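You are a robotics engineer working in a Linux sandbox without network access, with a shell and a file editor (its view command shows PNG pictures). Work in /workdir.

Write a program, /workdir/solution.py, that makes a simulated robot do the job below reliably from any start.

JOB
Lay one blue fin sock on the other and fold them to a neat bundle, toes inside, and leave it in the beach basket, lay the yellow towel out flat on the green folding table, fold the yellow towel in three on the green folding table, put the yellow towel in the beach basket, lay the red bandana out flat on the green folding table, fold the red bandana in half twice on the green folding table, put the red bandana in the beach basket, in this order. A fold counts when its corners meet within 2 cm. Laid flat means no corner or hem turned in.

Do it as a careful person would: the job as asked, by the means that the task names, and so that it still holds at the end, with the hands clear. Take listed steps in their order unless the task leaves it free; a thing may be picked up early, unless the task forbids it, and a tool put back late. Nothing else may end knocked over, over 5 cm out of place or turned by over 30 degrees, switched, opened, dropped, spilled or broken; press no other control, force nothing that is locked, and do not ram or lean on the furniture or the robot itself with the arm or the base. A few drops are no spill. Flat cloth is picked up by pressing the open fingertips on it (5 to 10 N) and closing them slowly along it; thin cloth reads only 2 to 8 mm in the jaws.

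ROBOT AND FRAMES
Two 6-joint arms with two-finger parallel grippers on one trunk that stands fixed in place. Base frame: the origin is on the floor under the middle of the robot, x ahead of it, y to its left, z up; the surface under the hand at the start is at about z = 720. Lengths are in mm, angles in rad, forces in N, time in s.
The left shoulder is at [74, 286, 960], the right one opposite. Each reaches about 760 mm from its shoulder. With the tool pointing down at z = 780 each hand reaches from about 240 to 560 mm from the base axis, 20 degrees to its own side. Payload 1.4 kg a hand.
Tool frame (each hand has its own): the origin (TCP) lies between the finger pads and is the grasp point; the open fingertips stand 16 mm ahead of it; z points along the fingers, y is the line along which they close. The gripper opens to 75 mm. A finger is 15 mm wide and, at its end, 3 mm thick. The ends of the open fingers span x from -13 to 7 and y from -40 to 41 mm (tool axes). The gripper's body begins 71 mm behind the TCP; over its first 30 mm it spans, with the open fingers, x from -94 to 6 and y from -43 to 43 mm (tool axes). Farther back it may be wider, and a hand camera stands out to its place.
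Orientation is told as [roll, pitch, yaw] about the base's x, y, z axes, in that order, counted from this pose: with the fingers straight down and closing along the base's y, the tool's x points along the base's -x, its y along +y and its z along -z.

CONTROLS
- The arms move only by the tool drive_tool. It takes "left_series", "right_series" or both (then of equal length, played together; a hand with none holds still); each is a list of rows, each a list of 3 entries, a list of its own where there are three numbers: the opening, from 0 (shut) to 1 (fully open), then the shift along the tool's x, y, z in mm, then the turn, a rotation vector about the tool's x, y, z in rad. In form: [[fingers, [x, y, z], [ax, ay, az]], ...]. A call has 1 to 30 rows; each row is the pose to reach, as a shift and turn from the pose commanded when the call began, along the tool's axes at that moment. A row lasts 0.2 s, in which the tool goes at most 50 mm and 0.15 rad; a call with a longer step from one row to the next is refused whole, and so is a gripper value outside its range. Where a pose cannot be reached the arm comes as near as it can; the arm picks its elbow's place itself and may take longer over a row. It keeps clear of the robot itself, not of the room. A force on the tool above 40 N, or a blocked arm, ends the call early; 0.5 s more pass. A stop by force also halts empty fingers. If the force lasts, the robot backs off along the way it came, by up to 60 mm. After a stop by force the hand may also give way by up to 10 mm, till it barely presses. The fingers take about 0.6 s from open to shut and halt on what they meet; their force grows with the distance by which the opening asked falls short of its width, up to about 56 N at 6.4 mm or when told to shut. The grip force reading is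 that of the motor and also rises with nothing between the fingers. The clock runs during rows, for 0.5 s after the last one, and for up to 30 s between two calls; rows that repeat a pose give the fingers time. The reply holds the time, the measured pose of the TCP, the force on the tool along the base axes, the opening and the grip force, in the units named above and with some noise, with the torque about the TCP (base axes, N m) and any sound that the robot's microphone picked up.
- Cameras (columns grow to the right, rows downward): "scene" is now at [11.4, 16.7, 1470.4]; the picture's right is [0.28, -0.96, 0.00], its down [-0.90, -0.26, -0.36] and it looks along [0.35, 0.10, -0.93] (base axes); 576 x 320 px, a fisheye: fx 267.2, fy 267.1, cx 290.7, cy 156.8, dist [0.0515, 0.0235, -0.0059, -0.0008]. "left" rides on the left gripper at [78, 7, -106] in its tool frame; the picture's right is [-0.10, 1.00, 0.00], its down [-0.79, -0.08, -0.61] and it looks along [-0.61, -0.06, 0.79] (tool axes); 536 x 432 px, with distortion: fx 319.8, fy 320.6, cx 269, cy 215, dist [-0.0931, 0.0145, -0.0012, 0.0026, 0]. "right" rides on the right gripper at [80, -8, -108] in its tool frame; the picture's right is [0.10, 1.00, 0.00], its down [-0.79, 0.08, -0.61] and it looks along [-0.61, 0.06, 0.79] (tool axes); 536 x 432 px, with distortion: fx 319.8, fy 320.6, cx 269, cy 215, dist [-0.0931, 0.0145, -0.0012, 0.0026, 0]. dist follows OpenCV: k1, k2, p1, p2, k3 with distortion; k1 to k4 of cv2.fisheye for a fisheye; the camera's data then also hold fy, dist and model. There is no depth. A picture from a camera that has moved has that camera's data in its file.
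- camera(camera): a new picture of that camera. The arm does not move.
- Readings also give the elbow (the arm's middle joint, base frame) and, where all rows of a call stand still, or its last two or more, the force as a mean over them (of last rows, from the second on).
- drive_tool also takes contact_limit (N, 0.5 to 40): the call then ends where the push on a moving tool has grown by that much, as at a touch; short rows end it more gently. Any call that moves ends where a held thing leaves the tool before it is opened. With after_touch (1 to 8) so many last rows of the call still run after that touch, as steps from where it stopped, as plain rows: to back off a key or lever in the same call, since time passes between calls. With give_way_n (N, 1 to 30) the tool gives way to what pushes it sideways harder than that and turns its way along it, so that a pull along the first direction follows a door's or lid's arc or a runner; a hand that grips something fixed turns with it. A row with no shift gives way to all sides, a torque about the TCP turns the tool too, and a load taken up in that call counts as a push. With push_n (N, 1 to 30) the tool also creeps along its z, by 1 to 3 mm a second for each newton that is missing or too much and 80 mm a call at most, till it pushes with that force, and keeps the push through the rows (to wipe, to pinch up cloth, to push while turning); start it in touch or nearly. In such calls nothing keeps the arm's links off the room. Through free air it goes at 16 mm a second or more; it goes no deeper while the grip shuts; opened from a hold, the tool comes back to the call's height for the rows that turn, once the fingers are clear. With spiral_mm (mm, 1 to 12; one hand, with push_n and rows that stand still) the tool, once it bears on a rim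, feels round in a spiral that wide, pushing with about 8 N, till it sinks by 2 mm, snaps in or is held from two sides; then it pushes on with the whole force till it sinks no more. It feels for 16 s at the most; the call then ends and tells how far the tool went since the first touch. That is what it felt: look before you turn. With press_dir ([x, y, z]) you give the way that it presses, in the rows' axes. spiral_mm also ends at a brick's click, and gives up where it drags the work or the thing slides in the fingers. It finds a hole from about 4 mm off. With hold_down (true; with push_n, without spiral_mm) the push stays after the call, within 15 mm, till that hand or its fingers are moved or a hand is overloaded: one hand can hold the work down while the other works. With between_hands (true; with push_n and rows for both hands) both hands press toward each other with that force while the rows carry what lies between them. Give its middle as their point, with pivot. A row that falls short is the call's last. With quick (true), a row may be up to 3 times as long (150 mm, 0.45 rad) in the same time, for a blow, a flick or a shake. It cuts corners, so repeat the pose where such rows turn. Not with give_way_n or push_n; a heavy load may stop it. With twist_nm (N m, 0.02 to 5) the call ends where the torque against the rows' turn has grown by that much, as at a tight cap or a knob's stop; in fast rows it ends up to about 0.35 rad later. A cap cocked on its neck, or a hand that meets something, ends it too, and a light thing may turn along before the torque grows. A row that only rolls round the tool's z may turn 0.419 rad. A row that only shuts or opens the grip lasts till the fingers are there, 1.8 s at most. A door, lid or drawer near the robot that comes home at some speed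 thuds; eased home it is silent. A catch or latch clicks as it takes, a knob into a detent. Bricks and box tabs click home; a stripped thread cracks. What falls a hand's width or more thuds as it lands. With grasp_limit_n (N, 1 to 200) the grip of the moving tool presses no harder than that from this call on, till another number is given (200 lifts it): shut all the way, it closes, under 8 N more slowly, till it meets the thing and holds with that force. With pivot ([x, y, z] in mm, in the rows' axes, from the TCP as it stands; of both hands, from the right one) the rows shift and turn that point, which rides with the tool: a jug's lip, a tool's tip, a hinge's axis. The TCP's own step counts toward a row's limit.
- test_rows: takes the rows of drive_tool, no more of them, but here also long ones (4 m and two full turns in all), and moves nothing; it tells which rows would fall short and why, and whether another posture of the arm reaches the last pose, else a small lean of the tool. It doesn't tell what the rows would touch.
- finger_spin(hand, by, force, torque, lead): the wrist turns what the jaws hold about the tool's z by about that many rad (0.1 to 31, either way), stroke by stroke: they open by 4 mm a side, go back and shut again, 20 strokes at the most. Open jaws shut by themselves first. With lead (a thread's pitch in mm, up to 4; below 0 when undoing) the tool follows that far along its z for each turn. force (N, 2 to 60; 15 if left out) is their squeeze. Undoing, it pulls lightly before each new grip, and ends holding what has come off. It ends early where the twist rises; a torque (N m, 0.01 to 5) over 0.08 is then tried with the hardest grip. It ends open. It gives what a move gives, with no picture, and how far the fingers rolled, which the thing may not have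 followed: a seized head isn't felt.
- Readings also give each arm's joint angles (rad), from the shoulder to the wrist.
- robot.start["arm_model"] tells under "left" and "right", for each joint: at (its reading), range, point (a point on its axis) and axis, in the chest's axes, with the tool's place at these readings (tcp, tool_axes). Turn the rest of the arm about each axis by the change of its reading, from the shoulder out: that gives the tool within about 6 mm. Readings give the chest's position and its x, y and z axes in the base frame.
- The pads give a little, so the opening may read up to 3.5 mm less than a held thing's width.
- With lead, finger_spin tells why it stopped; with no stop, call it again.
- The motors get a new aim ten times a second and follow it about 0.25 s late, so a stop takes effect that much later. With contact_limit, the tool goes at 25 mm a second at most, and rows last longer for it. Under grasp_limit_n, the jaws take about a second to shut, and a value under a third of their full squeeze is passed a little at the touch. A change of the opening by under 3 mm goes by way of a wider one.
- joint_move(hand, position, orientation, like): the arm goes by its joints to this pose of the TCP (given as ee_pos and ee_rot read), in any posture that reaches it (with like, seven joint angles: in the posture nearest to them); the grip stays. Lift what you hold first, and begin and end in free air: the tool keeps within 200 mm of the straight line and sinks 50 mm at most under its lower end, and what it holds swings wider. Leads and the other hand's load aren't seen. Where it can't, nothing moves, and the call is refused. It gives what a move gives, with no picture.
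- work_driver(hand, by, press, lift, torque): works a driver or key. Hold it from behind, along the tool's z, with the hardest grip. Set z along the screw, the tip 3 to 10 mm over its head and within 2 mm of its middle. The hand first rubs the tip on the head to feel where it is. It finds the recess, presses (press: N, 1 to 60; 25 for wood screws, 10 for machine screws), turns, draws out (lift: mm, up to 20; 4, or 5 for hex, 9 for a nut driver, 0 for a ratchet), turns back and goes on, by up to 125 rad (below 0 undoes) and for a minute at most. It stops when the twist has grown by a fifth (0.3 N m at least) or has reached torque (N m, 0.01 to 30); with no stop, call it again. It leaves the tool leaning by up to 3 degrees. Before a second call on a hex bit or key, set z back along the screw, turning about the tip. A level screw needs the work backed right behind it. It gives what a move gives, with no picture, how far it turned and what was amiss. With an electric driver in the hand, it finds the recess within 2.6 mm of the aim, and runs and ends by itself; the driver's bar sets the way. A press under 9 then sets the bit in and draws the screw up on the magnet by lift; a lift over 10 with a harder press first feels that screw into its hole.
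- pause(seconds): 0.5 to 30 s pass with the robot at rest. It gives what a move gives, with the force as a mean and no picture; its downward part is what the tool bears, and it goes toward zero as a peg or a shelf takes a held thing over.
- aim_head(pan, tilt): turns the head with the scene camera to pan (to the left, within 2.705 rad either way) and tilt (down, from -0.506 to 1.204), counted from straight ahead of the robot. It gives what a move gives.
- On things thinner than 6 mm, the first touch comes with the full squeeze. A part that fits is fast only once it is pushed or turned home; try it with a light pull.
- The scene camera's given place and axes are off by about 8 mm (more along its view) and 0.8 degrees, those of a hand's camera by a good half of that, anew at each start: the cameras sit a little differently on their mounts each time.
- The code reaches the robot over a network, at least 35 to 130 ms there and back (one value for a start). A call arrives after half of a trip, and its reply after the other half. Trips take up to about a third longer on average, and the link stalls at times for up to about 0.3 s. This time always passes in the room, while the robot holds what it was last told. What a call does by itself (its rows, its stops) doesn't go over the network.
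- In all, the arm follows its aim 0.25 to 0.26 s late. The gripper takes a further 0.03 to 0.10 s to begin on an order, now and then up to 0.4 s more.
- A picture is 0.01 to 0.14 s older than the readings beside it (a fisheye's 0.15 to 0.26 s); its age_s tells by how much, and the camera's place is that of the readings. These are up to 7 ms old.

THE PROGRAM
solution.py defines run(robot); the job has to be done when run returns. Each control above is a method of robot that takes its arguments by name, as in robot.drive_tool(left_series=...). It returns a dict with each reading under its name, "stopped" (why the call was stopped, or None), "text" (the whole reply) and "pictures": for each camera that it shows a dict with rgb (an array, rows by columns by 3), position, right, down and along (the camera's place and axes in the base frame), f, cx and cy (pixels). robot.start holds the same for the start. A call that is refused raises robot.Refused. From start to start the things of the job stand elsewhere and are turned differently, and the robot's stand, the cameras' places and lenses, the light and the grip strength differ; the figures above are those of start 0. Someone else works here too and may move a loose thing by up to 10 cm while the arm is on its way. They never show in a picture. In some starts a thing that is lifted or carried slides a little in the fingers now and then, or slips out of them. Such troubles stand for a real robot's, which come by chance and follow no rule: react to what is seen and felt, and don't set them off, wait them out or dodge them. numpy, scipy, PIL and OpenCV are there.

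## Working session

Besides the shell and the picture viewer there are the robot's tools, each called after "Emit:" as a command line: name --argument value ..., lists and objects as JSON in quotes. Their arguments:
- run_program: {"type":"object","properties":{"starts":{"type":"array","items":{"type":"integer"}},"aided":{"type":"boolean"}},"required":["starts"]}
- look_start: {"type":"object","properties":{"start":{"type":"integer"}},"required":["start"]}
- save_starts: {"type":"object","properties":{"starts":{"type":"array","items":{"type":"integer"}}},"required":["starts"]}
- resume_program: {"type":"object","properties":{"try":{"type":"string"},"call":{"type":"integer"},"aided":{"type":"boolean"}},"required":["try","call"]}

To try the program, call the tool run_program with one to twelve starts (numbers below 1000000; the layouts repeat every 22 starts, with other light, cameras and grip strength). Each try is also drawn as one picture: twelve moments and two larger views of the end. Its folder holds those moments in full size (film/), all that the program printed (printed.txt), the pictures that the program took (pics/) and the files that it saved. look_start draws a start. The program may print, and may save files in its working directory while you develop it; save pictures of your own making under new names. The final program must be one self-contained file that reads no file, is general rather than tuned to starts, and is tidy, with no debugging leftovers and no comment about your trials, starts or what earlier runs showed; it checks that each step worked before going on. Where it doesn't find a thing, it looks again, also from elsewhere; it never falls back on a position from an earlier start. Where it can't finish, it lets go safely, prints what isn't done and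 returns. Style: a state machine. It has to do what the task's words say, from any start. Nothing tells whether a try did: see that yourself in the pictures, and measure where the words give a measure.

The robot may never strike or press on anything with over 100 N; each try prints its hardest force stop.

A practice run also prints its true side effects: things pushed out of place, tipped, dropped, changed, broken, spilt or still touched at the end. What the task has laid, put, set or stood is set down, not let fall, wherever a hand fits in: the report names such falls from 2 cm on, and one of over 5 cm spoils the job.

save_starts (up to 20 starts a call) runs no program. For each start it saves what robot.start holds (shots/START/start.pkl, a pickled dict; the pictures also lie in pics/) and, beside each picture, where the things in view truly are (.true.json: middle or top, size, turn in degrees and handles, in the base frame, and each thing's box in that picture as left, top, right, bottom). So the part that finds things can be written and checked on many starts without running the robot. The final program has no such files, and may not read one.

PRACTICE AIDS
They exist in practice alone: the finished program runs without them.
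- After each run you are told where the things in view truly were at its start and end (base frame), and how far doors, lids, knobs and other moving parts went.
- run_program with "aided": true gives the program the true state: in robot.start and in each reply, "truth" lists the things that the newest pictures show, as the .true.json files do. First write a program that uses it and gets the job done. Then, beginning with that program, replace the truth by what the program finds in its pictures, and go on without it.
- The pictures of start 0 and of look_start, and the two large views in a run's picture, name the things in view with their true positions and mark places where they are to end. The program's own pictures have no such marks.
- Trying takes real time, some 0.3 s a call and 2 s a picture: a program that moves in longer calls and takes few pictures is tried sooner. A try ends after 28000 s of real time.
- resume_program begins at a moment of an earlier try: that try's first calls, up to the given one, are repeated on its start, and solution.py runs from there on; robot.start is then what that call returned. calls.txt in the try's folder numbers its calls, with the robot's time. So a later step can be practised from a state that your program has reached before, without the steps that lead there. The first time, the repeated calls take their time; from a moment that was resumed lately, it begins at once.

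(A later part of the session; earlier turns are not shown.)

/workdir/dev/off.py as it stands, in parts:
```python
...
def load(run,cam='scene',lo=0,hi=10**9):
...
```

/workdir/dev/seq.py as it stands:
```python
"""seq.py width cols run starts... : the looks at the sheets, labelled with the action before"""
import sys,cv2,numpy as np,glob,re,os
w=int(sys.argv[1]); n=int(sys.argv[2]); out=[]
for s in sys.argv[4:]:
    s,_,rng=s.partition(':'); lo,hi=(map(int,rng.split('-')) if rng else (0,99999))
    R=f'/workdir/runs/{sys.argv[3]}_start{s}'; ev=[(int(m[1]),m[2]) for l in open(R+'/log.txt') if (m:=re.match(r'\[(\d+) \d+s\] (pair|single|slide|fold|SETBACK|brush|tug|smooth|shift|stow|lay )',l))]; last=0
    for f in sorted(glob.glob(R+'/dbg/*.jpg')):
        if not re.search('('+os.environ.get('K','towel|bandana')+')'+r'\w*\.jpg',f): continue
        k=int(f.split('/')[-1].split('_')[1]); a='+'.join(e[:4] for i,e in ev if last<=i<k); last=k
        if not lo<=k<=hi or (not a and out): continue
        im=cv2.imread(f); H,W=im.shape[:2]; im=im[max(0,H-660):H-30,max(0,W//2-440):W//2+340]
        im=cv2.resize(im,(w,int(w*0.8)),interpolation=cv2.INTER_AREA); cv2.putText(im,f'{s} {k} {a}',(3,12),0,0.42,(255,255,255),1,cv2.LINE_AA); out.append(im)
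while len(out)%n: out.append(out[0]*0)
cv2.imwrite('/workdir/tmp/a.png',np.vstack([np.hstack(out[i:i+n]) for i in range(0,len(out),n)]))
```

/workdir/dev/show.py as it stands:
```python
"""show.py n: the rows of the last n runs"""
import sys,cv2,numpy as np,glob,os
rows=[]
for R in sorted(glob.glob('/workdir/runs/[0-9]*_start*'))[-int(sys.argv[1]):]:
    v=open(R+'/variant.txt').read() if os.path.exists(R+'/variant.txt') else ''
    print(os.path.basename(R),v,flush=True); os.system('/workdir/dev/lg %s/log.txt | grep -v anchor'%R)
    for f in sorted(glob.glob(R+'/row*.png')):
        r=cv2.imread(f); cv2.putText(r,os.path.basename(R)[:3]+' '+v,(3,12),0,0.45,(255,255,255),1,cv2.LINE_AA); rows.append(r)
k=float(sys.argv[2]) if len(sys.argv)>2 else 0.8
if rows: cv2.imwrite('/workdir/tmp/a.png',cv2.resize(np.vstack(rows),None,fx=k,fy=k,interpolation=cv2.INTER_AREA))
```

```bash
cd /workdir && cat src/d_calib.py; cat shots/0/*scene*.true.json 2>/dev/null | head -c 3000; ls shots/0 shots/0/pics
```

```text
# ---------------------------------------------------------------- calibration

class Calibration:
    """Finds the joint offsets and camera mounts that make all pictures and touches agree."""

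    ARM_SPREAD = np.array([12.0, 20.0, 30.0, 60.0, 30.0, 45.0, 12.0, 6.0, 8.0])
    HAND_SPREAD = np.array([3.5, 3.5, 6.0, 7.0, 7.0, 7.0])
    SCENE_SPREAD = np.array([7.0, 7.0, 12.0, 11.0, 11.0, 11.0])
    LEVEL = TABLE_Z + 4.0

    def __init__(self, scene, patches):
        self.scene = scene
        points = np.vstack([patch.outline[patch.real] for patch in patches])
        self.normals = np.vstack([patch.normals[patch.real] for patch in patches])
        self.marks = scene.pixels(self.lifted(points))
        self.low, self.high = points.min(0) - 70, points.max(0) + 70
        self.sightings, self.fingertips, self.touches = [], [], []
        self.spread = np.r_[self.SCENE_SPREAD, np.tile(np.r_[self.ARM_SPREAD, self.HAND_SPREAD], 2), 2.0]
        self.values = np.zeros(len(self.spread))

    def lifted(self, points):
        return np.column_stack([points, np.full(len(points), self.LEVEL)])

    @staticmethod
    def share(values, hand):
        """One arm's errors and its camera's mount."""
        part = values[6 + 15 * HANDS.index(hand):][:15]
        return part[:9], part[9:]

    def add_picture(self, arm, view, colour):
        chain, axes = arm_frames(arm.hand, arm.joints)
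        view.hidden = gripper_mask(view, chain[4], axes, arm.width)
        patches = Chart(view, self.low, self.high, 1.0, self.LEVEL - TABLE_Z).patches(colour, 1500)
        if sum(patch.real.sum() for patch in patches) > 80:
            points = np.vstack([patch.outline[patch.real] for patch in patches])[::3]
            normals = np.vstack([patch.normals[patch.real] for patch in patches])[::3]
            self.sightings.append((arm.hand, arm.joints, view, view.pixels(self.lifted(points)), normals))
        dark = grown(shrunk(coloured(cv2.blur(view.image, (3, 3)), "dark"), 1), 2)
        for side in (-1, 1):
            tip = chain[4] + axes @ [6.5, side * (arm.width / 2 + 1.8), 16.0]
            u, v = np.round(view.pixels(tip)).astype(int)
            parts = [part for part in pieces(dark[v - 32:v + 48, u - 32:u + 32], 120) if part[-1].any()]
            if parts:
                rows, cols = np.nonzero(parts[0])
                pixel = np.array([cols[rows <= rows.min() + 3].mean() + u - 32, rows.min() + v - 32])
                self.fingertips.append((arm.hand, view, tip, pixel))

    def add_touch(self, arm):
        self.touches.append((arm.hand, arm.joints))

    def seen_by_hands(self, values):
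        return [hand_view(view, hand, joints, *self.share(values, hand)).on_plane(pixels, self.LEVEL)
                for hand, joints, view, pixels, _ in self.sightings]

    def misfits(self, values, pairs):
        """Outline, fingertip, touch and prior misfits, each in units of its spread."""
        marks = self.scene.remounted(values[:6]).on_plane(self.marks, self.LEVEL)
        marks = marks + values[-1] * self.normals
        outline = [((points - marks[index]) * self.normals[index]).sum(1) * weight
                   for points, (index, weight) in zip(self.seen_by_hands(values), pairs)]
        tips = np.ravel([view.remounted(self.share(values, hand)[1]).pixels(tip) - pixel
                         for hand, view, tip, pixel in self.fingertips]) / 2.5
        heights, drifts = [], []
        for hand, joints in self.touches:
            tcp, axes = true_frame(hand, joints, self.share(values, hand)[0])
            heights.append(((tcp + axes @ [7.0, 0, 16.0])[2] - TABLE_Z) / 0.8)
        for hand in HANDS:
            joints = np.array([0.0, 0.7, 1.6, 0.84, 0.0, 0.0])
            errors = self.share(values, hand)[0]
            drifts.append((true_frame(hand, joints, errors)[0] - arm_frames(hand, joints)[0][4]) / 3.5)
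        return np.concatenate([*outline, tips / (1 + tips**2 / 4)**0.25, heights, *drifts, values / self.spread])

    def solve(self):
        """Fits the values and returns how far the outlines typically still lie apart, in mm."""
        apart = []
        for tolerance in (40, 40, 30, 20, 12, 8, 5, 4, 3, 3):
            marks = self.scene.remounted(self.values[:6]).on_plane(self.marks, self.LEVEL)
            marks = marks + self.values[-1] * self.normals
            tree = cKDTree(np.hstack([marks, 1.5 * tolerance * self.normals]))
            pairs, apart = [], []
            for points, sighting in zip(self.seen_by_hands(self.values), self.sightings):
                gaps, index = tree.query(np.hstack([points, 1.5 * tolerance * sighting[4]]))
                pairs.append((index, 2.0 / math.sqrt(len(points)) / (1 + (gaps / (1.5 * tolerance))**2)))
                apart.append(np.median(abs(((points - marks[index]) * self.normals[index]).sum(1))))
            misfit = self.misfits(self.values, pairs)
            slopes = np.array([self.misfits(self.values + 0.05 * step, pairs) - misfit
                               for step in np.eye(len(self.values))]).T / 0.05
            self.values = self.values - np.linalg.lstsq(slopes, misfit, rcond=None)[0]
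        note("calib", np.round(apart, 1), len(self.fingertips), np.round(self.values))  # dbg
        return float(np.median(apart)) if apart else math.inf

    def apply(self, rig):
        rig.mounts["scene"] = self.values[:6]
        for hand, arm in rig.arms.items():
            arm.errors, rig.mounts[hand] = self.share(self.values, hand)
            sent = arm.sent
            arm.resync(arm.pose[GAP])
            arm.sent = sent
shots/0:
pics
start.pkl

shots/0/pics:
000_left.json
000_left.png
000_left.true.json
000_right.json
000_right.png
000_right.true.json
000_scene.json
000_scene.png
000_scene.true.json
```

```bash
cd /workdir && python3 -c "
import json
for t in json.load(open('shots/4/pics/000_scene.true.json')): print(t)
" | cut -c1-900; ls runs | grep 021; python3 dev/show.py 4 0.8 | cut -c1-200 | head -80
```

```text
time_s
things
021_start1
021_start10
021_start11
021_start12
021_start14
021_start18
021_start2
021_start20
021_start4
021_start6
021_start7
021_start8
056_start0 
[6 6s] SOCKS [30776 30580] 144.03 219.82 [0 1]
[12 16s] PINCH sock 0.00 0.04 [[405 -53] 0.0 0.0 3.7 3.7 #2:30]
[19 26s] STACK 30536.00 [371.85 148.87] [738.0 730.0] [1.0 1.0]
[23 29s] SOCKS [30628 29376] 197.47 271.01 [0 1]
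[29 38s] PINCH sock 0.00 0.04 [[421 165] 0.0 0.0 2.9 2.9 #1:160]
[36 51s] STACK 47068.00 [369.19 212.05] [733.0 743.0] [1.0 0.98]
[40 53s] SOCKS [47116] 155.11 43.51 [0]
[46 63s] PINCH sock 0.00 0.04 [[563 -23] 0.26 0.5 2.4 2.5 #1:121]
[53 74s] STACK 33264.00 [369.11 155.03] [733.0 745.0] [1.0 0.95]
[57 76s] SOCKS [33276] 5.66 5.66 []
[57 76s] real 184.94
056_start3 
[6 7s] SOCKS [31044 31012] 148.53 224.30 [0 1]
[12 16s] PINCH sock 0.00 0.04 [[529 -512] -0.26 0.2 3.9 3.9 #2:192]
[19 26s] STACK 54428.00 [388.29 233.86] [729.0 746.0] [1.0 1.0]
[23 28s] SOCKS [54476] 188.26 21.06 [0]
[29 36s] PINCH sock 0.00 0.04 [[249 -363] -0.0 0.0 2.3 2.3 #1:75]
[36 46s] STACK 38212.00 [380.01 172.79] [736.0 747.0] [0.93 0.97]
[40 48s] SOCKS [38268] 13.43 22.61 []
[40 48s] real 133.28
056_start4 
[6 6s] SOCKS [31224 31144] 144.56 220.01 [0 1]
[12 16s] PINCH sock 0.00 0.04 [[529 -214] 0.0 0.0 3.7 3.7 #2:193]
[19 29s] STACK 49836.00 [371.53 239.94] [729.0 750.0] [1.0 0.95]
[23 31s] SOCKS [49824] 205.70 62.67 [0]
[29 40s] PINCH sock 0.00 0.04 [[243 -71] 0.0 0.0 3.3 3.3 #1:79]
[30 44s] | File "solution.py" line 1841 in carry_end | self.bench.smooth_out{grip.hand: -goal.inward} sweep=25 | | File "solution.py" line 1275 in smooth_out | poses = [arm.leaned_into_reachalteredarm
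[30 44s] real 112.58
056_start5 
[15 16s] SOCKS [30292 28900] 152.18 221.50 [0 1]
[21 25s] PINCH sock 0.00 0.04 [[496 -247] 0.0 0.0 3.7 3.7 #3:29]
[38 44s] STACK 30724.00 [371.48 153.92] [737.0 730.0] [1.0 1.0]
[53 58s] SOCKS [30308 29884] 142.71 231.78 [0 1]
[59 67s] PINCH sock 0.00 0.04 [[478 -466] 0.0 0.0 4.5 4.5 #1:184]
[67 79s] STACK 49564.00 [371.62 216.27] [734.0 751.0] [1.0 0.97]
[71 81s] SOCKS [49580] 151.20 22.39 [0]
[77 90s] PINCH sock 0.00 0.04 [[235 -295] -0.0 0.0 2.4 2.4 #1:97]
[84 100s] STACK 35016.00 [368.58 162.75] [735.0 750.0] [1.0 0.99]
[88 102s] SOCKS [35016] 16.97 16.97 []
[88 102s] real 240.69
```

View /workdir/tmp/a.png

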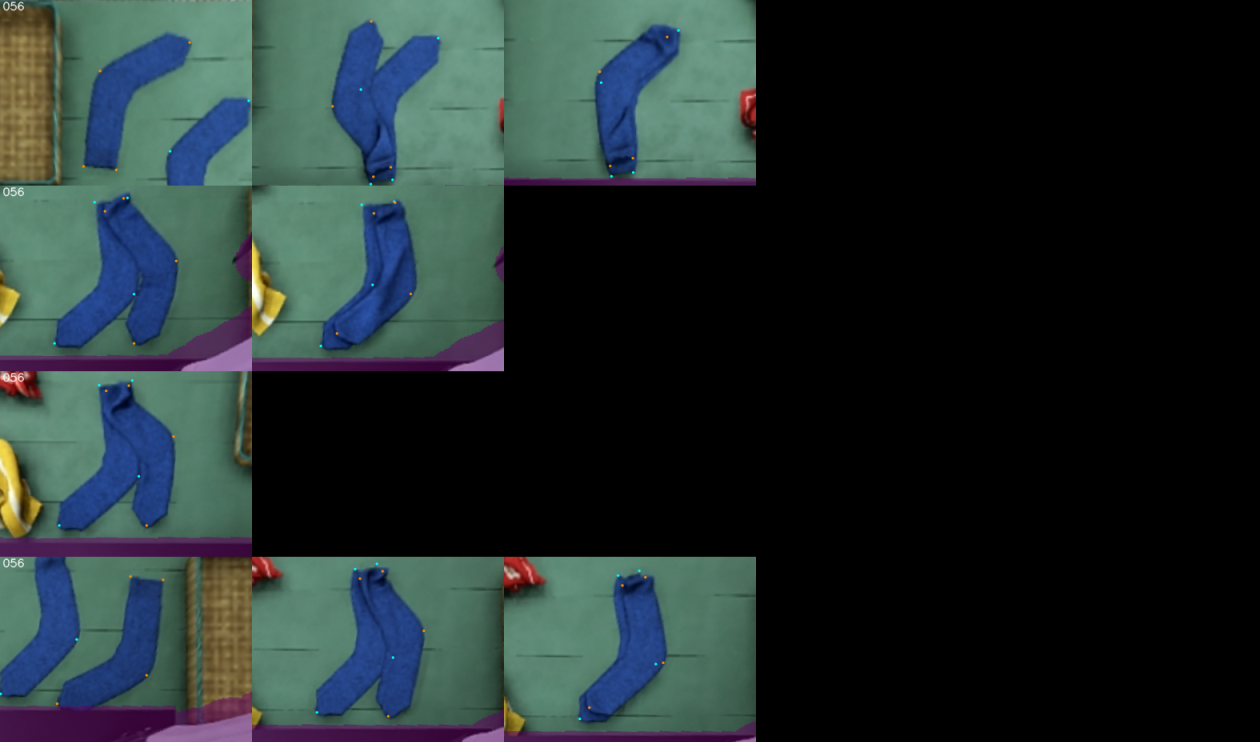

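```bash
cd /workdir && python3 -c "
import json
for t in json.load(open('shots/4/pics/000_scene.true.json'))['things']: print(t)
" | cut -c1-700; for s in 1 10 11 12 14 18; do echo == $s; dev/lg runs/021_start$s/log.txt | grep -E "pair|single|slide|taut|open|SETBACK" | cut -c1-150 | head -24; done
```

```text
{'name': 'beach basket', 'top': [562.0, -427.0, 724.0], 'size': [282.0, 392.0], 'yaw': -94.0}
{'name': 'blue fin sock', 'centre': [380.0, 26.0, 723.0], 'corners': [[222.0, 80.0, 725.0], [566.0, -33.0, 723.0], [556.0, 42.0, 726.0], [234.0, 137.0, 725.0]], 'top_z': 730.0, 'own_corners': [[229.0, 134.0, 726.0], [343.0, -50.0, 722.0], [566.0, -33.0, 723.0], [556.0, 42.0, 726.0]], 'lies_open': 1.0, 'neck': [359.0, 47.0, 722.0], 'box': [215, 219, 283, 329]}
{'name': 'blue fin sock', 'centre': [375.0, -151.0, 723.0], 'corners': [[234.0, -61.0, 725.0], [541.0, -253.0, 723.0], [549.0, -178.0, 726.0], [259.0, -8.0, 725.0]], 'top_z': 730.0, 'own_corners': [[254.0, -9.0, 726.0], [320.0, -215.0, 722.0], [541.0, -253.0, 723.0], [549.0, -178.0, 726.0]], 'lies_open': 1.0, 'neck': [359.0, -125.0, 722.0], 'box': [271, 246, 338, 313]}
{'name': 'yellow towel', 'centre': [327.0, 296.0, 741.0], 'corners': [[230.0, 372.0, 740.0], [273.0, 171.0, 723.0], [430.0, 271.0, 725.0], [360.0, 420.0, 724.0]], 'top_z': 780.0, 'own_corners': [[275.0, 336.0, 723.0], [360.0, 420.0, 724.0], [409.0, 360.0, 731.0], [205.0, 237.0, 723.0]], 'lies_open': 0.26, 'box': [126, 259, 213, 342]}
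{'name': 'green folding table', 'top': [500.0, -40.0, 720.0], 'size': [1180.0, 680.0], 'yaw': -90.0}
{'name': 'red bandana', 'centre': [604.0, 299.0, 749.0], 'corners': [[528.0, 172.0, 731.0], [593.0, 185.0, 731.0], [685.0, 436.0, 721.0], [557.0, 374.0, 757.0]], 'top_z': 819.0, 'own_corners': [[623.0, 312.0, 721.0], [528.0, 172.0, 731.0], [669.0, 329.0, 733.0], [685.0, 436.0, 721.0]], 'lies_open': 0.15, 'box': [173, 198, 206, 240]}
== 1
[96 134s] LOOK open 0.26 flat False [0.02 0.07] [183 121 80 259] [233 241] 0.71
[96 134s] single 0.27 left [271.53 300.21 -0.3 0 ]
[113 165s] LOOK open 0.49 flat False [0.25 0.01 0.08 0.87] [480 123 287 150] [221 503] 0.69
[113 165s] pair 0.44 0.44 [1.07 0.45] [[329  256  1.07 0  0.5 ] [433  -152  -0.32 0  -0.99]]
[126 187s] taut 438.15 [2.4 #3:65 2.8 #0:13] length 196.00 178 flip [0 0] [0.6 np.int646 np.int640]
[135 205s] LOOK open 0.42 flat False [0.04 0.04 0.48] [472 230 357 164] [268 490] 0.49
[135 205s] pair 0.13 0.13 [0.27 0.68] [[379  295  -0.84 0  -0.73] [307  -159  2.19 0  -0.62]]
[147 226s] taut 463.65 [3.2 #3:11 2.4 #0:10] length 192.00 227 flip [1 0] [0.6 np.int6416 np.int640]
[156 240s] LOOK open 0.47 flat False [0.06 0.93 0.47 0.38 0.82] [481 227 302 204] [268 496] 0.54
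[156 240s] pair 0.65 0.65 [1.13 1.02] [[459  138  -1.62 0  0.05] [305  -177  -0.41 0  -0.89]]
[176 264s] taut 373.70 [2.1 #2:11 2.8 #0:17] length 300.00 228 flip [1 0] [0.0 np.int6416 np.int640]
[187 279s] LOOK open 0.34 flat False [0.04 0.05 0.29 0.11 0.15 0.93 0.04] [409 182 353 80] [200 428] 0.61
[187 279s] pair 0.26 0.26 [1.13 0.43] [[309  240  1.02 0  0.55] [466  -12  -0.26 0.1  -1.05]]
[208 306s] taut 464.34 [2.3 #2:5 2.7 #1:52] length 340.00 240 flip [0 1] [0.0 np.int6416 np.int640]
[227 332s] LOOK open 0.36 flat False [0.71 0.08 0.44 0.06 0.02 0.06] [261 230 418 156] [198 477] 0.56
[227 332s] pair 0.39 0.39 [0.91 0.68] [[306  284  0.85 0  0.72] [480  -21  1.54 0.1  0.03]]
[251 368s] taut 570.43 [2.3 #2:31 2.3 #0:11] length 224.00 226 flip [0 1] [0.0 np.int6416 np.int6435]
[260 382s] LOOK open 0.62 flat False [0.93 0.92 0.65 0.09 0.02] [482 287 492 223] [259 560] 0.62
[260 382s] pair 1.39 1.39 [1.13 1.12] [[515  208  -1.27 0  -0.3 ] [560  -91  1.04 0.3  0.27]]
[285 410s] taut 541.18 [3.7 #3:15 2.8 #1:15] length 252.00 222 flip [1 1] [0.0 np.int646 np.int6435]
[294 428s] LOOK open 0.57 flat False [0.02 0.94 0.95 0.06 0.01] [483 257 472 237] [241 547] 0.64
[294 428s] pair 1.69 1.69 [1.14 1.15] [[510  211  -1.23 0  -0.34] [507  -104  1.15 0.1  0.42]]
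[320 460s] taut 570.64 [2.5 #2:20 2.1 #0:12] length 224.00 223 flip [1 1] [0.6 np.int6416 np.int6435]
[329 479s] LOOK open 0.62 flat False [0.92 0.91 0.11 0.04] [479 289 485 242] [246 559] 0.64
== 10
[33 66s] LOOK open 0.26 flat False [0.01 0.02 0.02 0.02] [145 129 77 244] [246 205] 0.77
[33 66s] single 0.28 left [379.55 347.4 0.78 0 ]
[50 92s] LOOK open 0.32 flat False [0.02 0.34 0.04 0.04 0.02] [299 48 239 131] [212 374] 0.61
[50 92s] pair 0.09 0.09 [0.54 0.43] [[397  152  -0.81 0.4  -0.76] [512  18  1.29 0.4  0.02]]
[63 118s] taut 163.28 [3.6 #1:224 2.8 #1:110] length 300.00 329 flip [1 1] [0.0 np.int6416 np.int6435]
[74 132s] LOOK open 0.43 flat False [0.04 0.42 0.05 0.22] [290 102 281 240] [277 376] 0.61
[74 132s] pair 0.13 0.15 [0.62 0.42] [[597  117  -1.31 0.6  0.01] [307  -122  -0.57 0  2.14]]
[76 135s] SETBACK the towel is not where it was seen
[79 139s] LOOK open 0.43 flat False [0.05 0.48 0.22] [290 102 281 240] [310 338] 0.61
[79 139s] pair 0.07 0.09 [0.43 0.3] [[550  69  0.46 0.4  0.85] [294  -59  1.94 0  -0.37]]
[97 172s] taut 396.62 [5.4 #3:65 3.7 #1:97] length 264.00 253 flip [1 0] [0.6 np.int646 np.int640]
[116 200s] LOOK open 0.58 flat False [0.93 0.92 0.04 0.1] [466 124 370 295] [268 526] 0.59
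[116 200s] pair 0.91 0.91 [1.13 1.12] [[542  126  -1.3  0.2  -0.27] [460  -165  1.3  0  0.27]]
[141 230s] taut 541.21 [2.2 #2:18 2.4 #0:15] length 244.00 223 flip [1 1] [0.0 np.int6416 np.int640]
[150 247s] LOOK open 0.56 flat False [0.93 0.9 0.34 0.03] [478 256 482 241] [228 578] 0.61
[150 247s] pair 1.15 1.15 [1.13 1.1] [[520  141  -1.34 0  -0.23] [509  -155  1.16 0  0.41]]
[176 280s] taut 550.87 [6.5 #3:20 3.2 #1:5] length 236.00 220 flip [1 1] [0.6 np.int646 np.int640]
[185 298s] LOOK open 0.61 flat False [0.94 0.94 0.01 0.03] [474 284 472 243] [259 554] 0.60
[185 298s] pair 1.04 1.09 [1.14 1.14] [[503  149  -1.36 0  -0.21] [531  -137  1.28 0.1  0.29]]
[215 327s] taut 612.36 [2.0 #2:8 2.3 #0:7] length 212.00 215 flip [1 1] [0.6 np.int6416 np.int640]
[217 332s] SETBACK a move fell short: stopped in row 7 left hand: the held thing left the tool; the commanded pose is now the measured one
[225 341s] LOOK open 0.63 flat False [0.85 0.9 0.01 0.05] [468 280 482 292] [243 555] 0.67
[225 341s] slide [450.91 -15.62] [540.41 75.2 ] 1.04 1.00 0.60 [[484 111 494 197] [411 -199 615 -97]]
[233 355s] LOOK open 0.64 flat False [0.91 0.87 0.01 0.0] [472 287 480 291] [246 581] 0.65
== 11
[24 48s] LOOK open 0.26 flat False [0.03 0.04 0.3 0.11] [121 118 78 242] [270 217] 0.71
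[24 48s] single 0.50 left [244.5 354.48 1.35 0 ]
[40 76s] LOOK open 0.43 flat False [0.07 0.6 0.59] [393 175 235 279] [203 519] 0.64
[40 76s] pair 0.25 0.25 [0.79 0.44] [[408  196  -0.51 0  -1.06] [522  -205  -0.11 0  -1.46]]
[54 98s] taut 454.70 [4.1 #3:106 3.0 #1:4] length 276.00 279 flip [1 0] [0.0 np.int6416 np.int6435]
[65 112s] LOOK open 0.61 flat False [0.93 0.95 0.03 0.03] [295 279 475 204] [292 524] 0.60
[65 112s] pair 0.72 0.72 [1.13 0.47] [[506  -43  -1.42 0.5  0.11] [302  -214  -0.7  0  -0.61]]
[76 133s] taut 245.90 [2.4 #0:20 1.9 #1:23] length 524.00 478 flip [1 0] [0.6 np.int646 np.int640]
[87 147s] LOOK open 0.90 flat False [0.9 0.93 0.42] [484 219 484 298] [500 303] 0.89
[87 147s] slide [466.66 27.79] [503.51 5.12] -0.07 1.00 1.00 [[464 108 507 85] [468 -43 500 -66]]
[96 161s] LOOK open 0.88 flat False [0.91 0.92 0.91 0.72] [462 219 468 297] [480 307] 0.90
[96 161s] slide [479.36 18.89] [436.65 4.53] 1.45 1.00 1.00 [[628 124 351 165] [317 -65 500 -167]]
[104 177s] LOOK open 0.89 flat False [0.82 0.84 0.96 0.94] [472 223 463 296] [309 480] 0.91
[104 177s] pair 4.17 4.17 [1.16 1.14] [[330  240  0.6  0  0.97] [286  -219  -0.83 0  -0.74]]
[116 201s] taut 461.20 [3.6 #3:11 2.6 #0:16] length 280.00 267 flip [0 0] [0.0 np.int6416 np.int6435]
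[127 214s] LOOK open 1.00 flat False [0.87 0.96 0.53 0.91] [479 292 496 291] [307 506] 0.96
[129 215s] slide [438.54 8.07] [497.07 -0.38] -1.56 1.00 1.00 [[367 154 642 73] [511 -138 352 -75]]
[137 231s] SLID open 0.92 flat False [0.93 0.68 0.9 0.94] [426 289 494 292] [507 304] 0.89
[154 259s] FOLD1 open 0.62 flat False [0.91 0.71 0.14 0.88 0.93] [139 286 144 293] [325 307] 0.93 [[546 172 743] [606 -108 740] [748 -87 729] [682 198
[159 264s] slide [573.25 22.96] [431.63 8.9 ] -0.11 1.00 1.00 [[542 114 410 103] [576 -65 425 -78]]
[167 279s] SLID open 0.63 flat False [0.89 0.76 0.4 0.89 0.94] [161 291 137 292] [324 320] 0.91
[184 310s] FOLD2 open 0.29 flat False [0.91 0.33 0.48 0.09] [59 294 69 278] [153 321] 0.91 [[352 188 748] [388 -103 735] [324 -117 756] [300 160 742]]
== 12
[24 56s] LOOK open 0.26 flat False [0.02 0.03 0.06 0.02 0.31] [187 123 83 263] [217 275] 0.69
[24 56s] single 0.51 left [360.36 241.61 -0.04 0 ]
[40 91s] LOOK open 0.46 flat False [0.07 0.09 0.58 0.39] [360 234 407 118] [216 529] 0.63
[40 91s] pair 0.23 0.23 [0.42 0.78] [[274  125  -1.63 0  0.06] [576  -199  0.38 0.3  -1.95]]
[55 120s] taut 493.57 [3.7 #2:73 3.8 #1:20] length 240.00 255 flip [0 0] [0.6 np.int646 np.int640]
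[74 154s] LOOK open 0.80 flat False [0.94 0.94 0.63 0.09] [491 281 471 121] [293 506] 0.81
[74 154s] pair 4.37 4.37 [1.14 1.14] [[488  271  -0.68 0  -0.9 ] [554  -208  0.91 0.1  0.66]]
[86 176s] taut 483.36 [2.0 #3:13 2.6 #0:16] length 280.00 278 flip [1 1] [0.0 np.int646 np.int6435]
[105 202s] LOOK open 1.00 flat True [0.87 0.9 0.89 0.92] [491 293 498 290] [310 510] 0.96 [[298 -246 723] [591 -257 726] [599 241 727] [309 245 726]]
[107 204s] slide [453.74 -6.44] [501.01 -0.16] -1.52 1.00 1.00 [[383 143 647 78] [524 -155 356 -77]]
[115 219s] SLID open 0.97 flat False [0.92 0.8 0.9] [480 285 485 296] [508 303] 0.96
[117 221s] slide [484.82 12.84] [452.12 -199.19] -1.57 1.00 0.60 [[443 95 494 -118] [527 -70 409 -282]]
[134 244s] SLID open 0.83 flat False [0.06 0.76 0.9] [331 296 466 257] [467 353] 0.75
[147 256s] slide [431.94 -146.69] [421.31 -69.92] -1.57 1.00 1.00 [[332 -47 521 30] [558 -256 312 -196]]
[156 272s] SLID open 0.76 flat False [0.9 0.19 0.88 0.93 0.02] [399 294 398 244] [308 428] 0.87
[158 274s] slide [412.08 -88.73] [459.8 -12.2] -1.47 1.00 1.00 [[346 45 587 67] [460 -233 321 -74]]
[175 297s] SLID open 0.73 flat False [0.63 0.88] [447 236 485 119] [468 297] 0.78
[175 297s] SETBACK no fold
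[188 309s] LOOK open 0.73 flat False [0.59 0.85] [447 236 485 119] [467 297] 0.78
[188 309s] pair 1.09 1.22 [1.05 0.45] [[589  148  -0.39 0.4  1.96] [250  11  0.85 0  0.99]]
[201 328s] taut 362.57 [2.4 #1:10 2.6 #2:101] length 292.00 310 flip [0 0] [0.6 np.int6416 np.int640]
[210 347s] LOOK open 0.84 flat False [0.69 0.08 0.85 0.9 0.88] [453 294 338 286] [325 462] 0.86
[210 347s] pair 3.37 3.37 [1.1 1.08] [[307  178  0.79 0  0.78] [303  -225  -0.67 0  -0.91]]
[228 384s] taut 399.43 [2.3 #1:15 3.2 #2:87] length 264.00 280 flip [0 0] [0.0 np.int6416 np.int640]
== 14
[24 66s] LOOK open 0.15 flat False [0.03 0.85] [150 159 186 130] [280 174] 0.69
[24 66s] single 1.05 left [491.52 190.27 -0.69 0 ]
[40 104s] LOOK open 0.31 flat False [0.16 0.17 0.61 0.15] [399 121 109 397] [178 508] 0.66
[40 104s] pair 0.40 0.40 [np.float320.45 np.float320.45] [[312  118  -1.61 0  0.04] [557  -170  -0.64 0.2  -0.93]]
[56 128s] taut 435.11 [2.7 #1:144 2.5 #3:27] length 300.00 320 flip [0 0] [0.0 np.int646 np.int6435]
[67 142s] LOOK open 0.61 flat False [0.82 0.01 0.07 0.23] [355 198 354 393] [408 399] 0.65
[67 142s] slide [396.95 59.51] [487 9.15] 1.05 1.00 1.00 [[454 169 420 113] [299 -98 576 -154]]
[75 156s] LOOK open 0.65 flat False [0.16 0.84 0.76 0.44] [354 257 401 394] [418 409] 0.66
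[75 156s] slide [468.62 23.64] [507.78 -33.13] -1.56 1.00 1.00 [[303 121 604 133] [555 -158 327 -120]]
[83 172s] LOOK open 0.64 flat False [0.64 0.53 0.76] [368 220 359 411] [436 378] 0.68
[83 172s] pair 0.48 2.15 [0.73 np.float320.43] [[635  204  -0.72 0.5  -0.85] [650  -148  0.09 0.6  1.48]]
[96 195s] taut 371.64 [2.1 #1:16 2.3 #2:35] length 420.00 377 flip [1 1] [0.0 np.int6416 np.int640]
[107 208s] LOOK open 0.84 flat False [0.9 0.76 0.14 0.13] [417 308 333 320] [364 425] 0.94
[107 208s] pair 3.26 3.26 [1.1 0.96] [[568  188  -0.75 0.2  -0.82] [550  -222  0.61 0.1  0.96]]
[130 255s] taut 371.17 [2.4 #0:13 1.6 #3:15] length 420.00 375 flip [1 1] [0.6 np.int6416 np.int640]
[147 282s] LOOK open 0.88 flat False [0.84 0.72 0.15 0.18] [395 316 408 337] [375 426] 0.97
[147 282s] pair 2.86 2.86 [1.04 0.92] [[576  218  -0.57 0.2  -0.74] [590  -184  0.83 0.3  0.74]]
[158 298s] taut 378.03 [2.0 #1:11 1.8 #2:25] length 456.00 375 flip [1 1] [0.6 np.int6416 np.int6435]
[169 314s] LOOK open 0.91 flat False [0.81 0.91 0.79 0.32] [410 349 359 381] [398 424] 0.95
[169 314s] pair 3.38 3.49 [1.01 1.11] [[587  203  -0.73 0.3  -0.84] [604  -193  0.95 0.4  0.62]]
[186 343s] taut 372.13 [2.2 #0:11 2.5 #3:19] length 440.00 379 flip [1 1] [0.6 np.int6416 np.int640]
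[217 386s] LOOK open 0.98 flat False [0.92 0.55] [390 405 393 391] [422 426] 0.96
[262 436s] FOLD1 open 0.97 flat False [0.28 0.72 0.82] [395 405 384 395] [424 421] 0.96 [[230 204 727] [633 167 721] [604 -216 725] [210 -190 728]]
[278 452s] slide [414.55 -8.67] [465.61 -191.31] -1.57 1.00 1.00 [[275 16 490 -51] [553 -35 439 -330]]
== 18
[88 126s] LOOK open 0.28 flat False [0.02 0.03 0.04 0.73] [191 120 71 254] [243 246] 0.73
[88 126s] single 0.93 left [312.11 168.8 -0.56 0 ]
[104 150s] LOOK open 0.43 flat False [0.4 0.78 0.12 0.04 0.88] [370 188 400 144] [183 537] 0.66
[104 150s] pair 0.57 0.57 [0.98 1.08] [[320  252  0.23 0  -1.8 ] [507  -234  -0.19 0  -1.38]]
[119 176s] taut 578.32 [3.9 #3:8 2.4 #1:6] length 240.00 225 flip [1 0] [0.6 np.int6416 np.int640]
[128 190s] LOOK open 0.61 flat False [0.91 0.95 0.01 0.03] [471 281 461 280] [249 571] 0.62
[128 190s] pair 1.28 1.28 [1.11 0.65] [[519  -102  -1.22 0.6  0.18] [294  -256  -0.55 0  2.12]]
[139 208s] taut 252.63 [2.3 #0:11 3.6 #1:12] length 488.00 482 flip [1 1] [0.0 np.int646 np.int6435]
[146 217s] SETBACK a move fell short: out of reach
[151 222s] LOOK open 0.91 flat False [0.92 0.93 0.04 0.12] [467 280 392 297] [469 302] 0.95
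[151 222s] slide [469.85 -28.68] [483.08 2.75] 0.07 1.00 1.00 [[473 59 479 91] [466 -119 486 -88]]
[159 234s] LOOK open 0.88 flat False [0.91 0.89 0.04 0.22] [469 280 371 296] [467 312] 0.91
[159 234s] slide [473.76 -14.6 ] [487.49 4.26] 0.09 1.00 1.00 [[478 79 484 97] [470 -98 491 -79]]
[167 245s] LOOK open 0.88 flat False [0.83 0.95 0.04 0.2] [468 281 357 296] [466 315] 0.88
[167 245s] single 1.03 right [667.49 -179.74 0.46 0.6 ]
[183 276s] LOOK open 0.48 flat False [0.05 0.09 0.92 0.13] [299 147 412 228] [228 528] 0.59
[183 276s] pair 0.34 0.34 [1.12 0.62] [[442  245  -0.32 0  -1.25] [292  -239  -0.29 0  1.86]]
[197 299s] taut 544.17 [2.7 #0:18 2.4 #2:21] length 220.00 229 flip [1 1] [0.0 np.int646 np.int6435]
[206 321s] LOOK open 0.65 flat False [0.96 0.9 0.03 0.06 0.29] [463 289 459 293] [258 583] 0.63
[206 321s] pair 1.17 1.21 [1.16 0.44] [[534  -76  -1.16 0.6  0.11] [350  -240  0.66 0  0.91]]
[218 338s] taut 244.64 [2.2 #3:13 2.5 #2:34] length 496.00 481 flip [1 1] [0.0 np.int6416 np.int6435]
[229 353s] LOOK open 1.00 flat True [0.88 0.93 0.75 0.83] [493 297 490 291] [506 304] 0.97 [[716 125 723] [701 -172 723] [211 -156 727] [223 135 730]]
[246 379s] FOLD1 open 0.66 flat False [0.86 0.9 0.82 0.86] [148 296 155 291] [326 310] 0.97 [[706 126 723] [694 -170 723] [540 -168 740] [559 122 737]
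[251 385s] slide [540.51 -20.6 ] [436.13 0.29] 0.05 1.00 1.00 [[543 73 434 93] [538 -114 437 -94]]
```

```bash
cd /workdir && for s in 1 2 4 6 7 8 10 11 12 14 18 20; do echo $s $(ls runs/021_start$s/dbg | grep -c towel) $(ls runs/021_start$s/dbg | grep -c bandana); done; cat dev/exp11.py | head -100 | tail -30; cat dev/exp12.py
```

```text
1 18 0
2 0 27
4 0 30
6 0 26
7 15 0
8 0 25
10 16 0
11 15 0
12 24 0
14 0 15
18 15 0
20 0 26
        steps.append({h:(pin[h]+sh*(d['end']-pin[h])+V['slack']*math.sin(math.pi*tu)*d['along'],z+level,(y:=d['p'][YAW]+tu*d['turn']),(d['p'][TILT]+bu*V['bump']+sh*V['dt'])*direction(y)) for h,d in D.items()})
    path=clear_path(steps,{h:rig.pose(h) for h in HANDS}); rig.move(path,speed=130,turn_rate=0.8); shots(b)
    note('arrived',[(rig.arms[h].width,(rig.arms[h].tip()-path[h][-1][:3]).round(),path[h][3][3:6],path[h][-1][3:6]) for h in HANDS])
    P={h:rig.pose(h) for h in HANDS}; g=V['gap']; z=V['low']+level
    def at(h,k,z):
        p=rig.arms[h].leaned_into_reach(altered(P[h],P[h][:2]+k*D[h]['o'],z,g)); return altered(p,rise=g/2*abs(math.sin(p[ROLL])))
    rig.move({h:at(h,g/2,z) for h in HANDS},speed=60); rig.move({h:at(h,g/2+V['sweep'],z-V['dip']) for h in HANDS},speed=70)
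    note('swept',[(rig.arms[h].tip()-[0,0,720]).round() for h in HANDS])
    rig.move({h:[altered(rig.pose(h),rise=25),altered(P[h],D[h]['t']-8*D[h]['o'],45,75)] for h in HANDS},speed=130); shots(b)
def box(s):
    R=Rect.around(s.patch.outline); R.size-=8; return R,R.corners()
def experiment(robot):
    V=dict(follow=1.0,stretch=0,over=0,H=110,slack=8,bump=0.4,dt=0,t0=0.5,low=7,gap=24,sweep=35,dip=0,share=1,out=0,n=3,bite=33,bite2=42); V.update(popq())
    b=setup(robot); rig=b.rig; sp=SheetHandler(b,BANDANA); N,F={'left':3,'right':0},{'left':2,'right':1}; way=(N,F) if V['out'] else (F,N)
    try:
        rig.look_from_head(); h='right'
        for z0,z1,f in((6,6,0),(8,2,1.5),(12,1,5)):
            C=corners('red'); c=C[1,:2]; o=unit([-1,-1]); p=Spot(c,-o,20,0.1).options(h)[0][1]; p=altered(p,c,gap=0)
            rig.move({h:altered(p,c-22*o,50,70)}); shots(b,[h]); e=altered(p,c+(14 if f<5 else 0)*o,z1)
            rig.move({h:[altered(p,c-22*o,35),altered(p,c-22*o,z0),altered(p,c-(0 if f<5 else 8)*o,z0),e,pressing(h,e,f)]},speed=60); t=rig.arms[h].tip(); shots(b,[h])
            rig.move({h:[altered(e,height=30),altered(p,c,50,70)]}); rig.snapshot(h); note('iron',t,corners('red')[:2])
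        shots(b,[h]); flush(); s=sp.look(); sp.slide(s.patch,np.array([432.,0]),-0.03); s=sp.look()
        flip(sp,box(s)[1],*way,V,V['bite2'],5); s=top(sp,'FOLD2'); flush(); R,Q=box(s); ex,ey=R.axes
        if V['n']<3: return
        p,inw=(Q[0]+Q[1])/2,ey
        g=one_hand_grip(Spot(edge(s.patch,p,inw),inw,44,0.1),['right']); h='right'; pin=pinch2(b,{h:g},BANDANA,0.5)[h]
        rig.move({h:[poise(h,pin-k*inw,z,g.pose[YAW]) for k,z in((60,30),(140,80))]},speed=100); shots(b,[h]); PICS.append(rig.snapshot('scene').rgb[70:250,250:490])
        rig.move({h:[poise(h,np.array([x,y]),z,g.pose[YAW]) for x,y,z in((pin[0]+60,-330,80),(490,-420,50),(490,-510,14))]},speed=100); shots(b,[h]); b.release([h],gap=45); shots(b,[h]); b.park(wide=True)
        PICS.append(rig.snapshot('scene').rgb[70:250,300:540]); note('IN',debug.truth('red'))
    finally: flush()
def experiment(robot):
    V.update(shut=0,prep=0,n=1,out=0); V.update(popq())
    b=setup(robot); rig=b.rig; sp=Folder(b,BANDANA)
    try:
        if V['prep']:
            toss(b,np.array([503.,-431]),np.array([250.,-560]),z=35); toss(b,np.array([503.,-440]),np.array([700.,-440]),z=8); b.park(); note('PREP')
        squeeze(rig,V['shut'])
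        s=sp.look(); sp.fold(s.patch,V['out'],1.0,1); s=top(sp,'FOLD1')
        if V['n']<2: return
        sp.slide(s.patch,np.array([440.,0]),math.pi/2+0.1); s=sp.look(); note('SLID')
        sp.fold(s.patch,V['out'],1.0,2); s=top(sp,'FOLD2')
    finally: flush()
```

```bash
cd /workdir && python3 dev/seq.py 215 8 021 1 10 7 11:0-130 18:0-230
```

```text
(no output)
```

View /workdir/tmp/a.png

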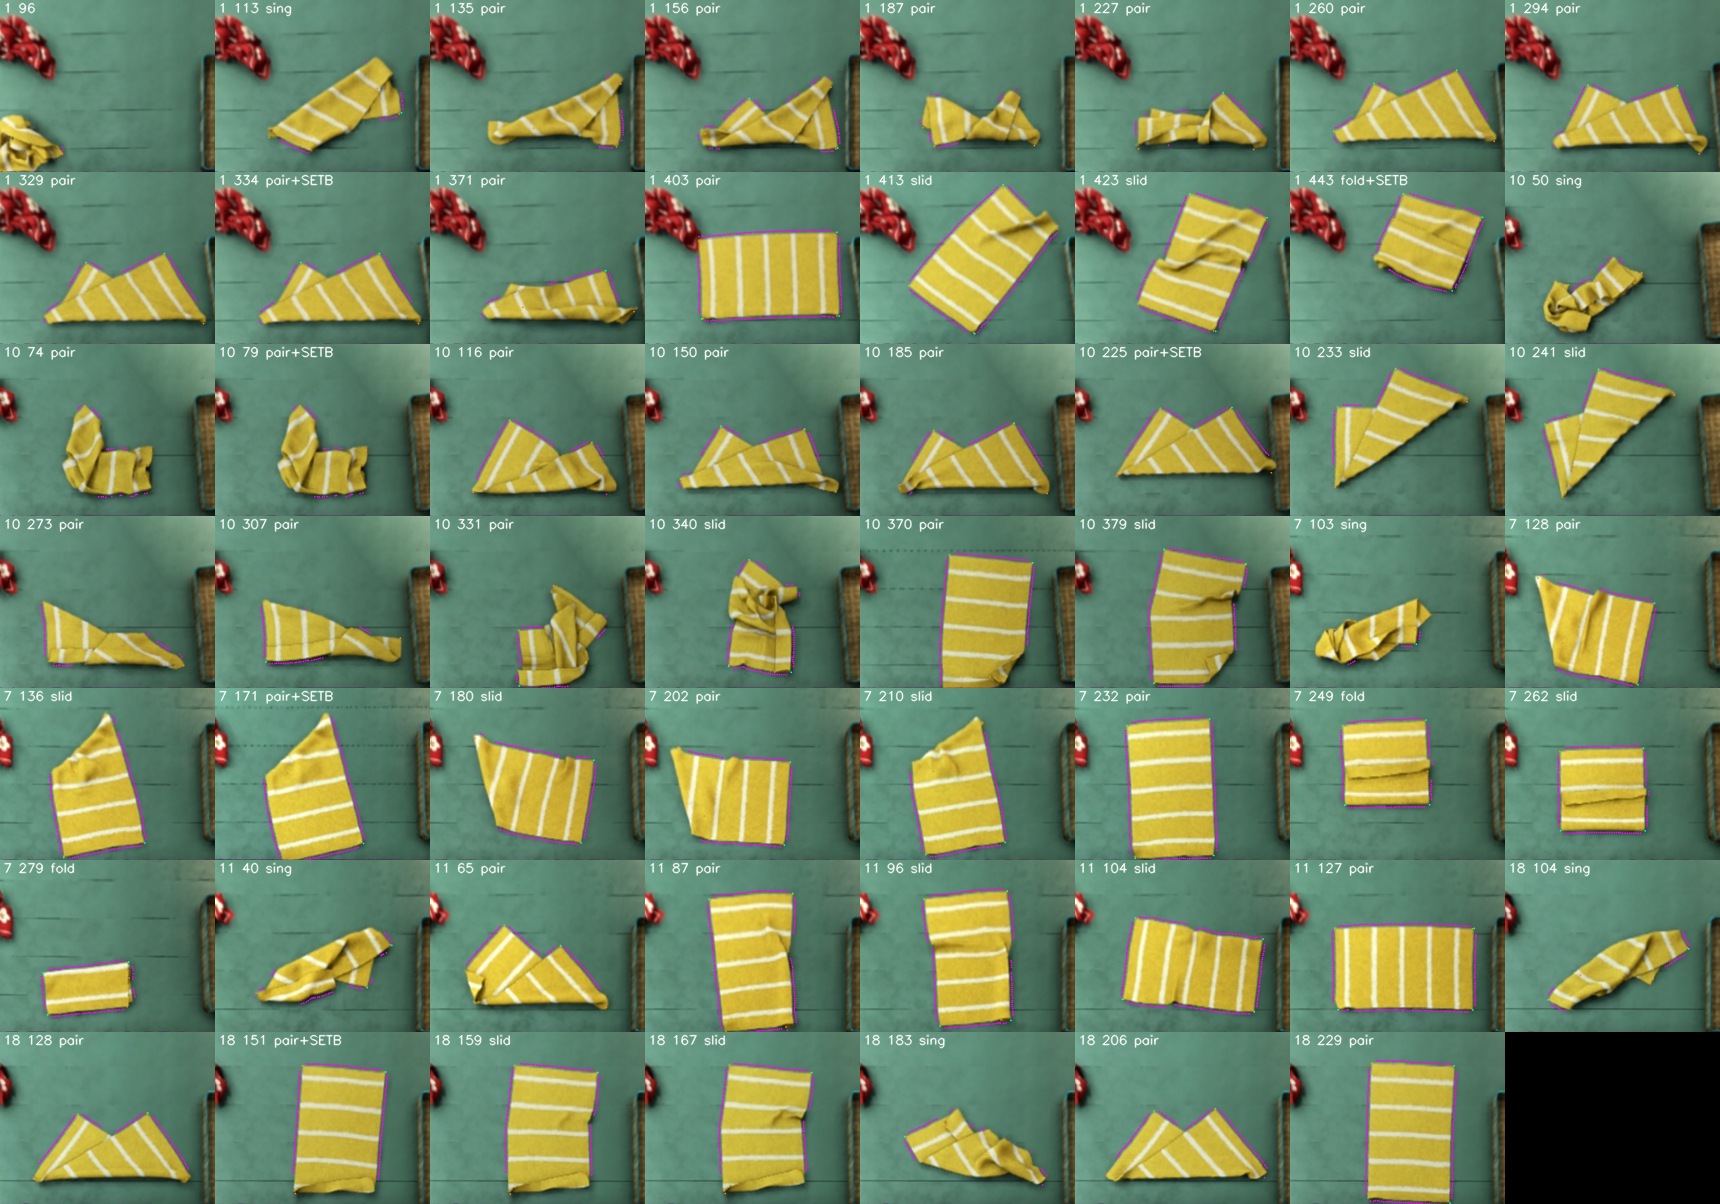

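```bash
cd /workdir && ls runs/053_start12 runs/052_start12; cat runs/052_start12/variant.txt; echo; dev/lg runs/052_start12/log.txt | tail -8; dev/lg runs/053_start12/log.txt | tail -12; python3 -c "
import cv2,glob,numpy as np
cv2.imwrite('tmp/a.png',np.vstack([cv2.imread(f) for r in ('052','053') for f in glob.glob('runs/%s_start12/row*.png'%r)]))
import json
for s in range(22):
    T={}
    for c in ('scene','left','right'):
        try:
            for t in json.load(open(f'shots/{s}/pics/000_{c}.true.json'))['things']: T.setdefault(t['name'].split()[0],t)
        except Exception as e: pass
    print(s,[(k,[int(v) for v in (t.get('top') or t.get('centre'))[:2]],t.get('yaw','')) for k,t in sorted(T.items())])
"
```

```text
runs/052_start12:
calls.txt
dbg
film
film.png
full.txt
log.txt
meta
pics
printed.txt
row031.png
solution.py
variant.txt

runs/053_start12:
calls.txt
dbg
film
film.png
full.txt
log.txt
meta
pics
printed.txt
row047.png
solution.py
variant.txt
z=230
[3 305s] anchor right True [0.56 -0.09 -0 ]
[6 307s] [429.49 3.53 720 1.56 0 0 57 ]
[13 319s] PINCH towel 0 0.08 [[415 5] 0.0 0.0 7.2 7.1 #1:133]
[16 321s] 6.30 [[443 128 745] [470 -94 779] [356 -141 740] [324 126 752]]
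[19 323s] 6.30 [[453 71 856] [357 -85 868] [399 -64 786] [359 88 777]]
[22 328s] 5.60 [[521 -474 893] [392 -361 901] [421 -425 810] [560 -380 820]]
[29 339s] IN [[527.0 -495.0 727.0] [464.0 -497.0 809.0] [447.0 -402.0 757.0] [567.0 -395.0 746.0]] 0.20 826.00
[31 341s] real 188.00
[2 304s] anchor left True [0.49 0.53 0.03]
[3 305s] anchor right True [0.56 -0.09 -0 ]
[12 326s] slide [356.54 3.41] [530 0] -0.59 1.00 1.00 [[401 111 627 65] [385 -73 511 -79]]
[18 335s] lag [[-6 -4 4] [-16 3 8]]
[24 340s] SLID [[653 95 728] [496 -143 735] [371 -67 744] [548 166 752]] 0.36 752.00 [180.65 325.29]
[26 342s] [496.3 -157.8 720 0.14 0 0 57 ]
[32 350s] PINCH towel 0 0.08 [[494 -156] 0.0 0.0 7.7 7.1 #1:4]
[35 354s] 7.00 [[669 -88 728] [546 -322 813] [430 -308 748] [550 -45 752]]
[38 357s] 7.10 [[683 -267 729] [505 -476 776] [407 -402 727] [581 -199 749]]
[45 365s] IN [[611.0 -460.0 732.0] [331.0 -524.0 733.0] [346.0 -391.0 727.0] [574.0 -348.0 753.0]] 0.32 768.00
[47 366s] real 185.99
0 [('beach', [550, 400], 90.0), ('blue', [570, -76], ''), ('green', [450, -10], 90.0), ('red', [309, -422], ''), ('yellow', [609, -442], '')]
1 [('beach', [400, -350], -90.0), ('blue', [380, 126], ''), ('green', [500, 60], -90.0), ('red', [640, 426], ''), ('yellow', [301, 445], '')]
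2 [('beach', [493, -573], 88.0), ('blue', [380, -74], ''), ('green', [500, -140], -90.0), ('red', [662, 245], ''), ('yellow', [361, 273], '')]
3 [('beach', [400, -750], -90.0), ('blue', [380, -274], ''), ('green', [500, -340], -90.0), ('red', [653, 96], ''), ('yellow', [385, 47], '')]
4 [('beach', [562, -427], -94.0), ('blue', [380, 26], ''), ('green', [500, -40], -90.0), ('red', [604, 299], ''), ('yellow', [327, 296], '')]
5 [('blue', [330, -224], ''), ('green', [450, -290], -90.0), ('red', [561, 94], ''), ('yellow', [269, 125], '')]
6 [('beach', [477, -447], -92.0), ('blue', [380, 26], ''), ('green', [500, -40], -90.0), ('red', [680, 348], ''), ('yellow', [391, 384], '')]
7 [('beach', [476, -513], -88.0), ('blue', [430, -24], ''), ('green', [550, -90], -90.0), ('red', [726, 331], ''), ('yellow', [428, 295], '')]
8 [('beach', [450, -500], -90.0), ('blue', [430, -24], ''), ('green', [550, -90], -90.0), ('red', [657, 267], ''), ('yellow', [338, 275], '')]
9 [('beach', [400, -750], -90.0), ('blue', [380, -274], ''), ('green', [500, -340], -90.0), ('red', [656, 1], ''), ('yellow', [313, -8], '')]
10 [('beach', [430, -433], 95.0), ('blue', [380, 26], ''), ('green', [500, -40], -90.0), ('red', [618, 401], ''), ('yellow', [305, 377], '')]
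11 [('beach', [400, -450], -90.0), ('blue', [380, 26], ''), ('green', [500, -40], -90.0), ('red', [637, 309], ''), ('yellow', [371, 385], '')]
12 [('beach', [463, -470], -88.0), ('blue', [380, 26], ''), ('green', [500, -40], -90.0), ('red', [680, 348], ''), ('yellow', [382, 387], '')]
13 [('beach', [444, -781], 87.0), ('blue', [380, -274], ''), ('green', [500, -340], -90.0), ('red', [639, 35], ''), ('yellow', [341, 63], '')]
14 [('beach', [390, -473], 90.0), ('blue', [380, 26], ''), ('green', [500, -40], -90.0), ('red', [571, 309], ''), ('yellow', [283, 346], '')]
15 [('beach', [450, -500], -90.0), ('blue', [430, -24], ''), ('green', [550, -90], -90.0), ('red', [704, 323], ''), ('yellow', [359, 233], '')]
16 [('beach', [523, 425], 95.0), ('blue', [570, -76], ''), ('green', [450, -10], 90.0), ('red', [321, -359], ''), ('yellow', [624, -412], '')]
17 [('beach', [400, -550], -90.0), ('blue', [380, -74], ''), ('green', [500, -140], -90.0), ('red', [667, 280], ''), ('yellow', [350, 301], '')]
18 [('beach', [400, -450], -90.0), ('blue', [380, 26], ''), ('green', [500, -40], -90.0), ('red', [637, 387], ''), ('yellow', [394, 301], '')]
19 [('beach', [400, -550], -90.0), ('blue', [380, -74], ''), ('green', [500, -140], -90.0), ('red', [620, 267], ''), ('yellow', [330, 307], '')]
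20 [('beach', [400, -550], -90.0), ('blue', [380, -74], ''), ('green', [500, -140], -90.0), ('red', [570, 242], ''), ('yellow', [291, 246], '')]
21 [('beach', [450, -500], -90.0), ('blue', [430, -24], ''), ('green', [550, -90], -90.0), ('red', [663, 351], ''), ('yellow', [325, 255], '')]
```

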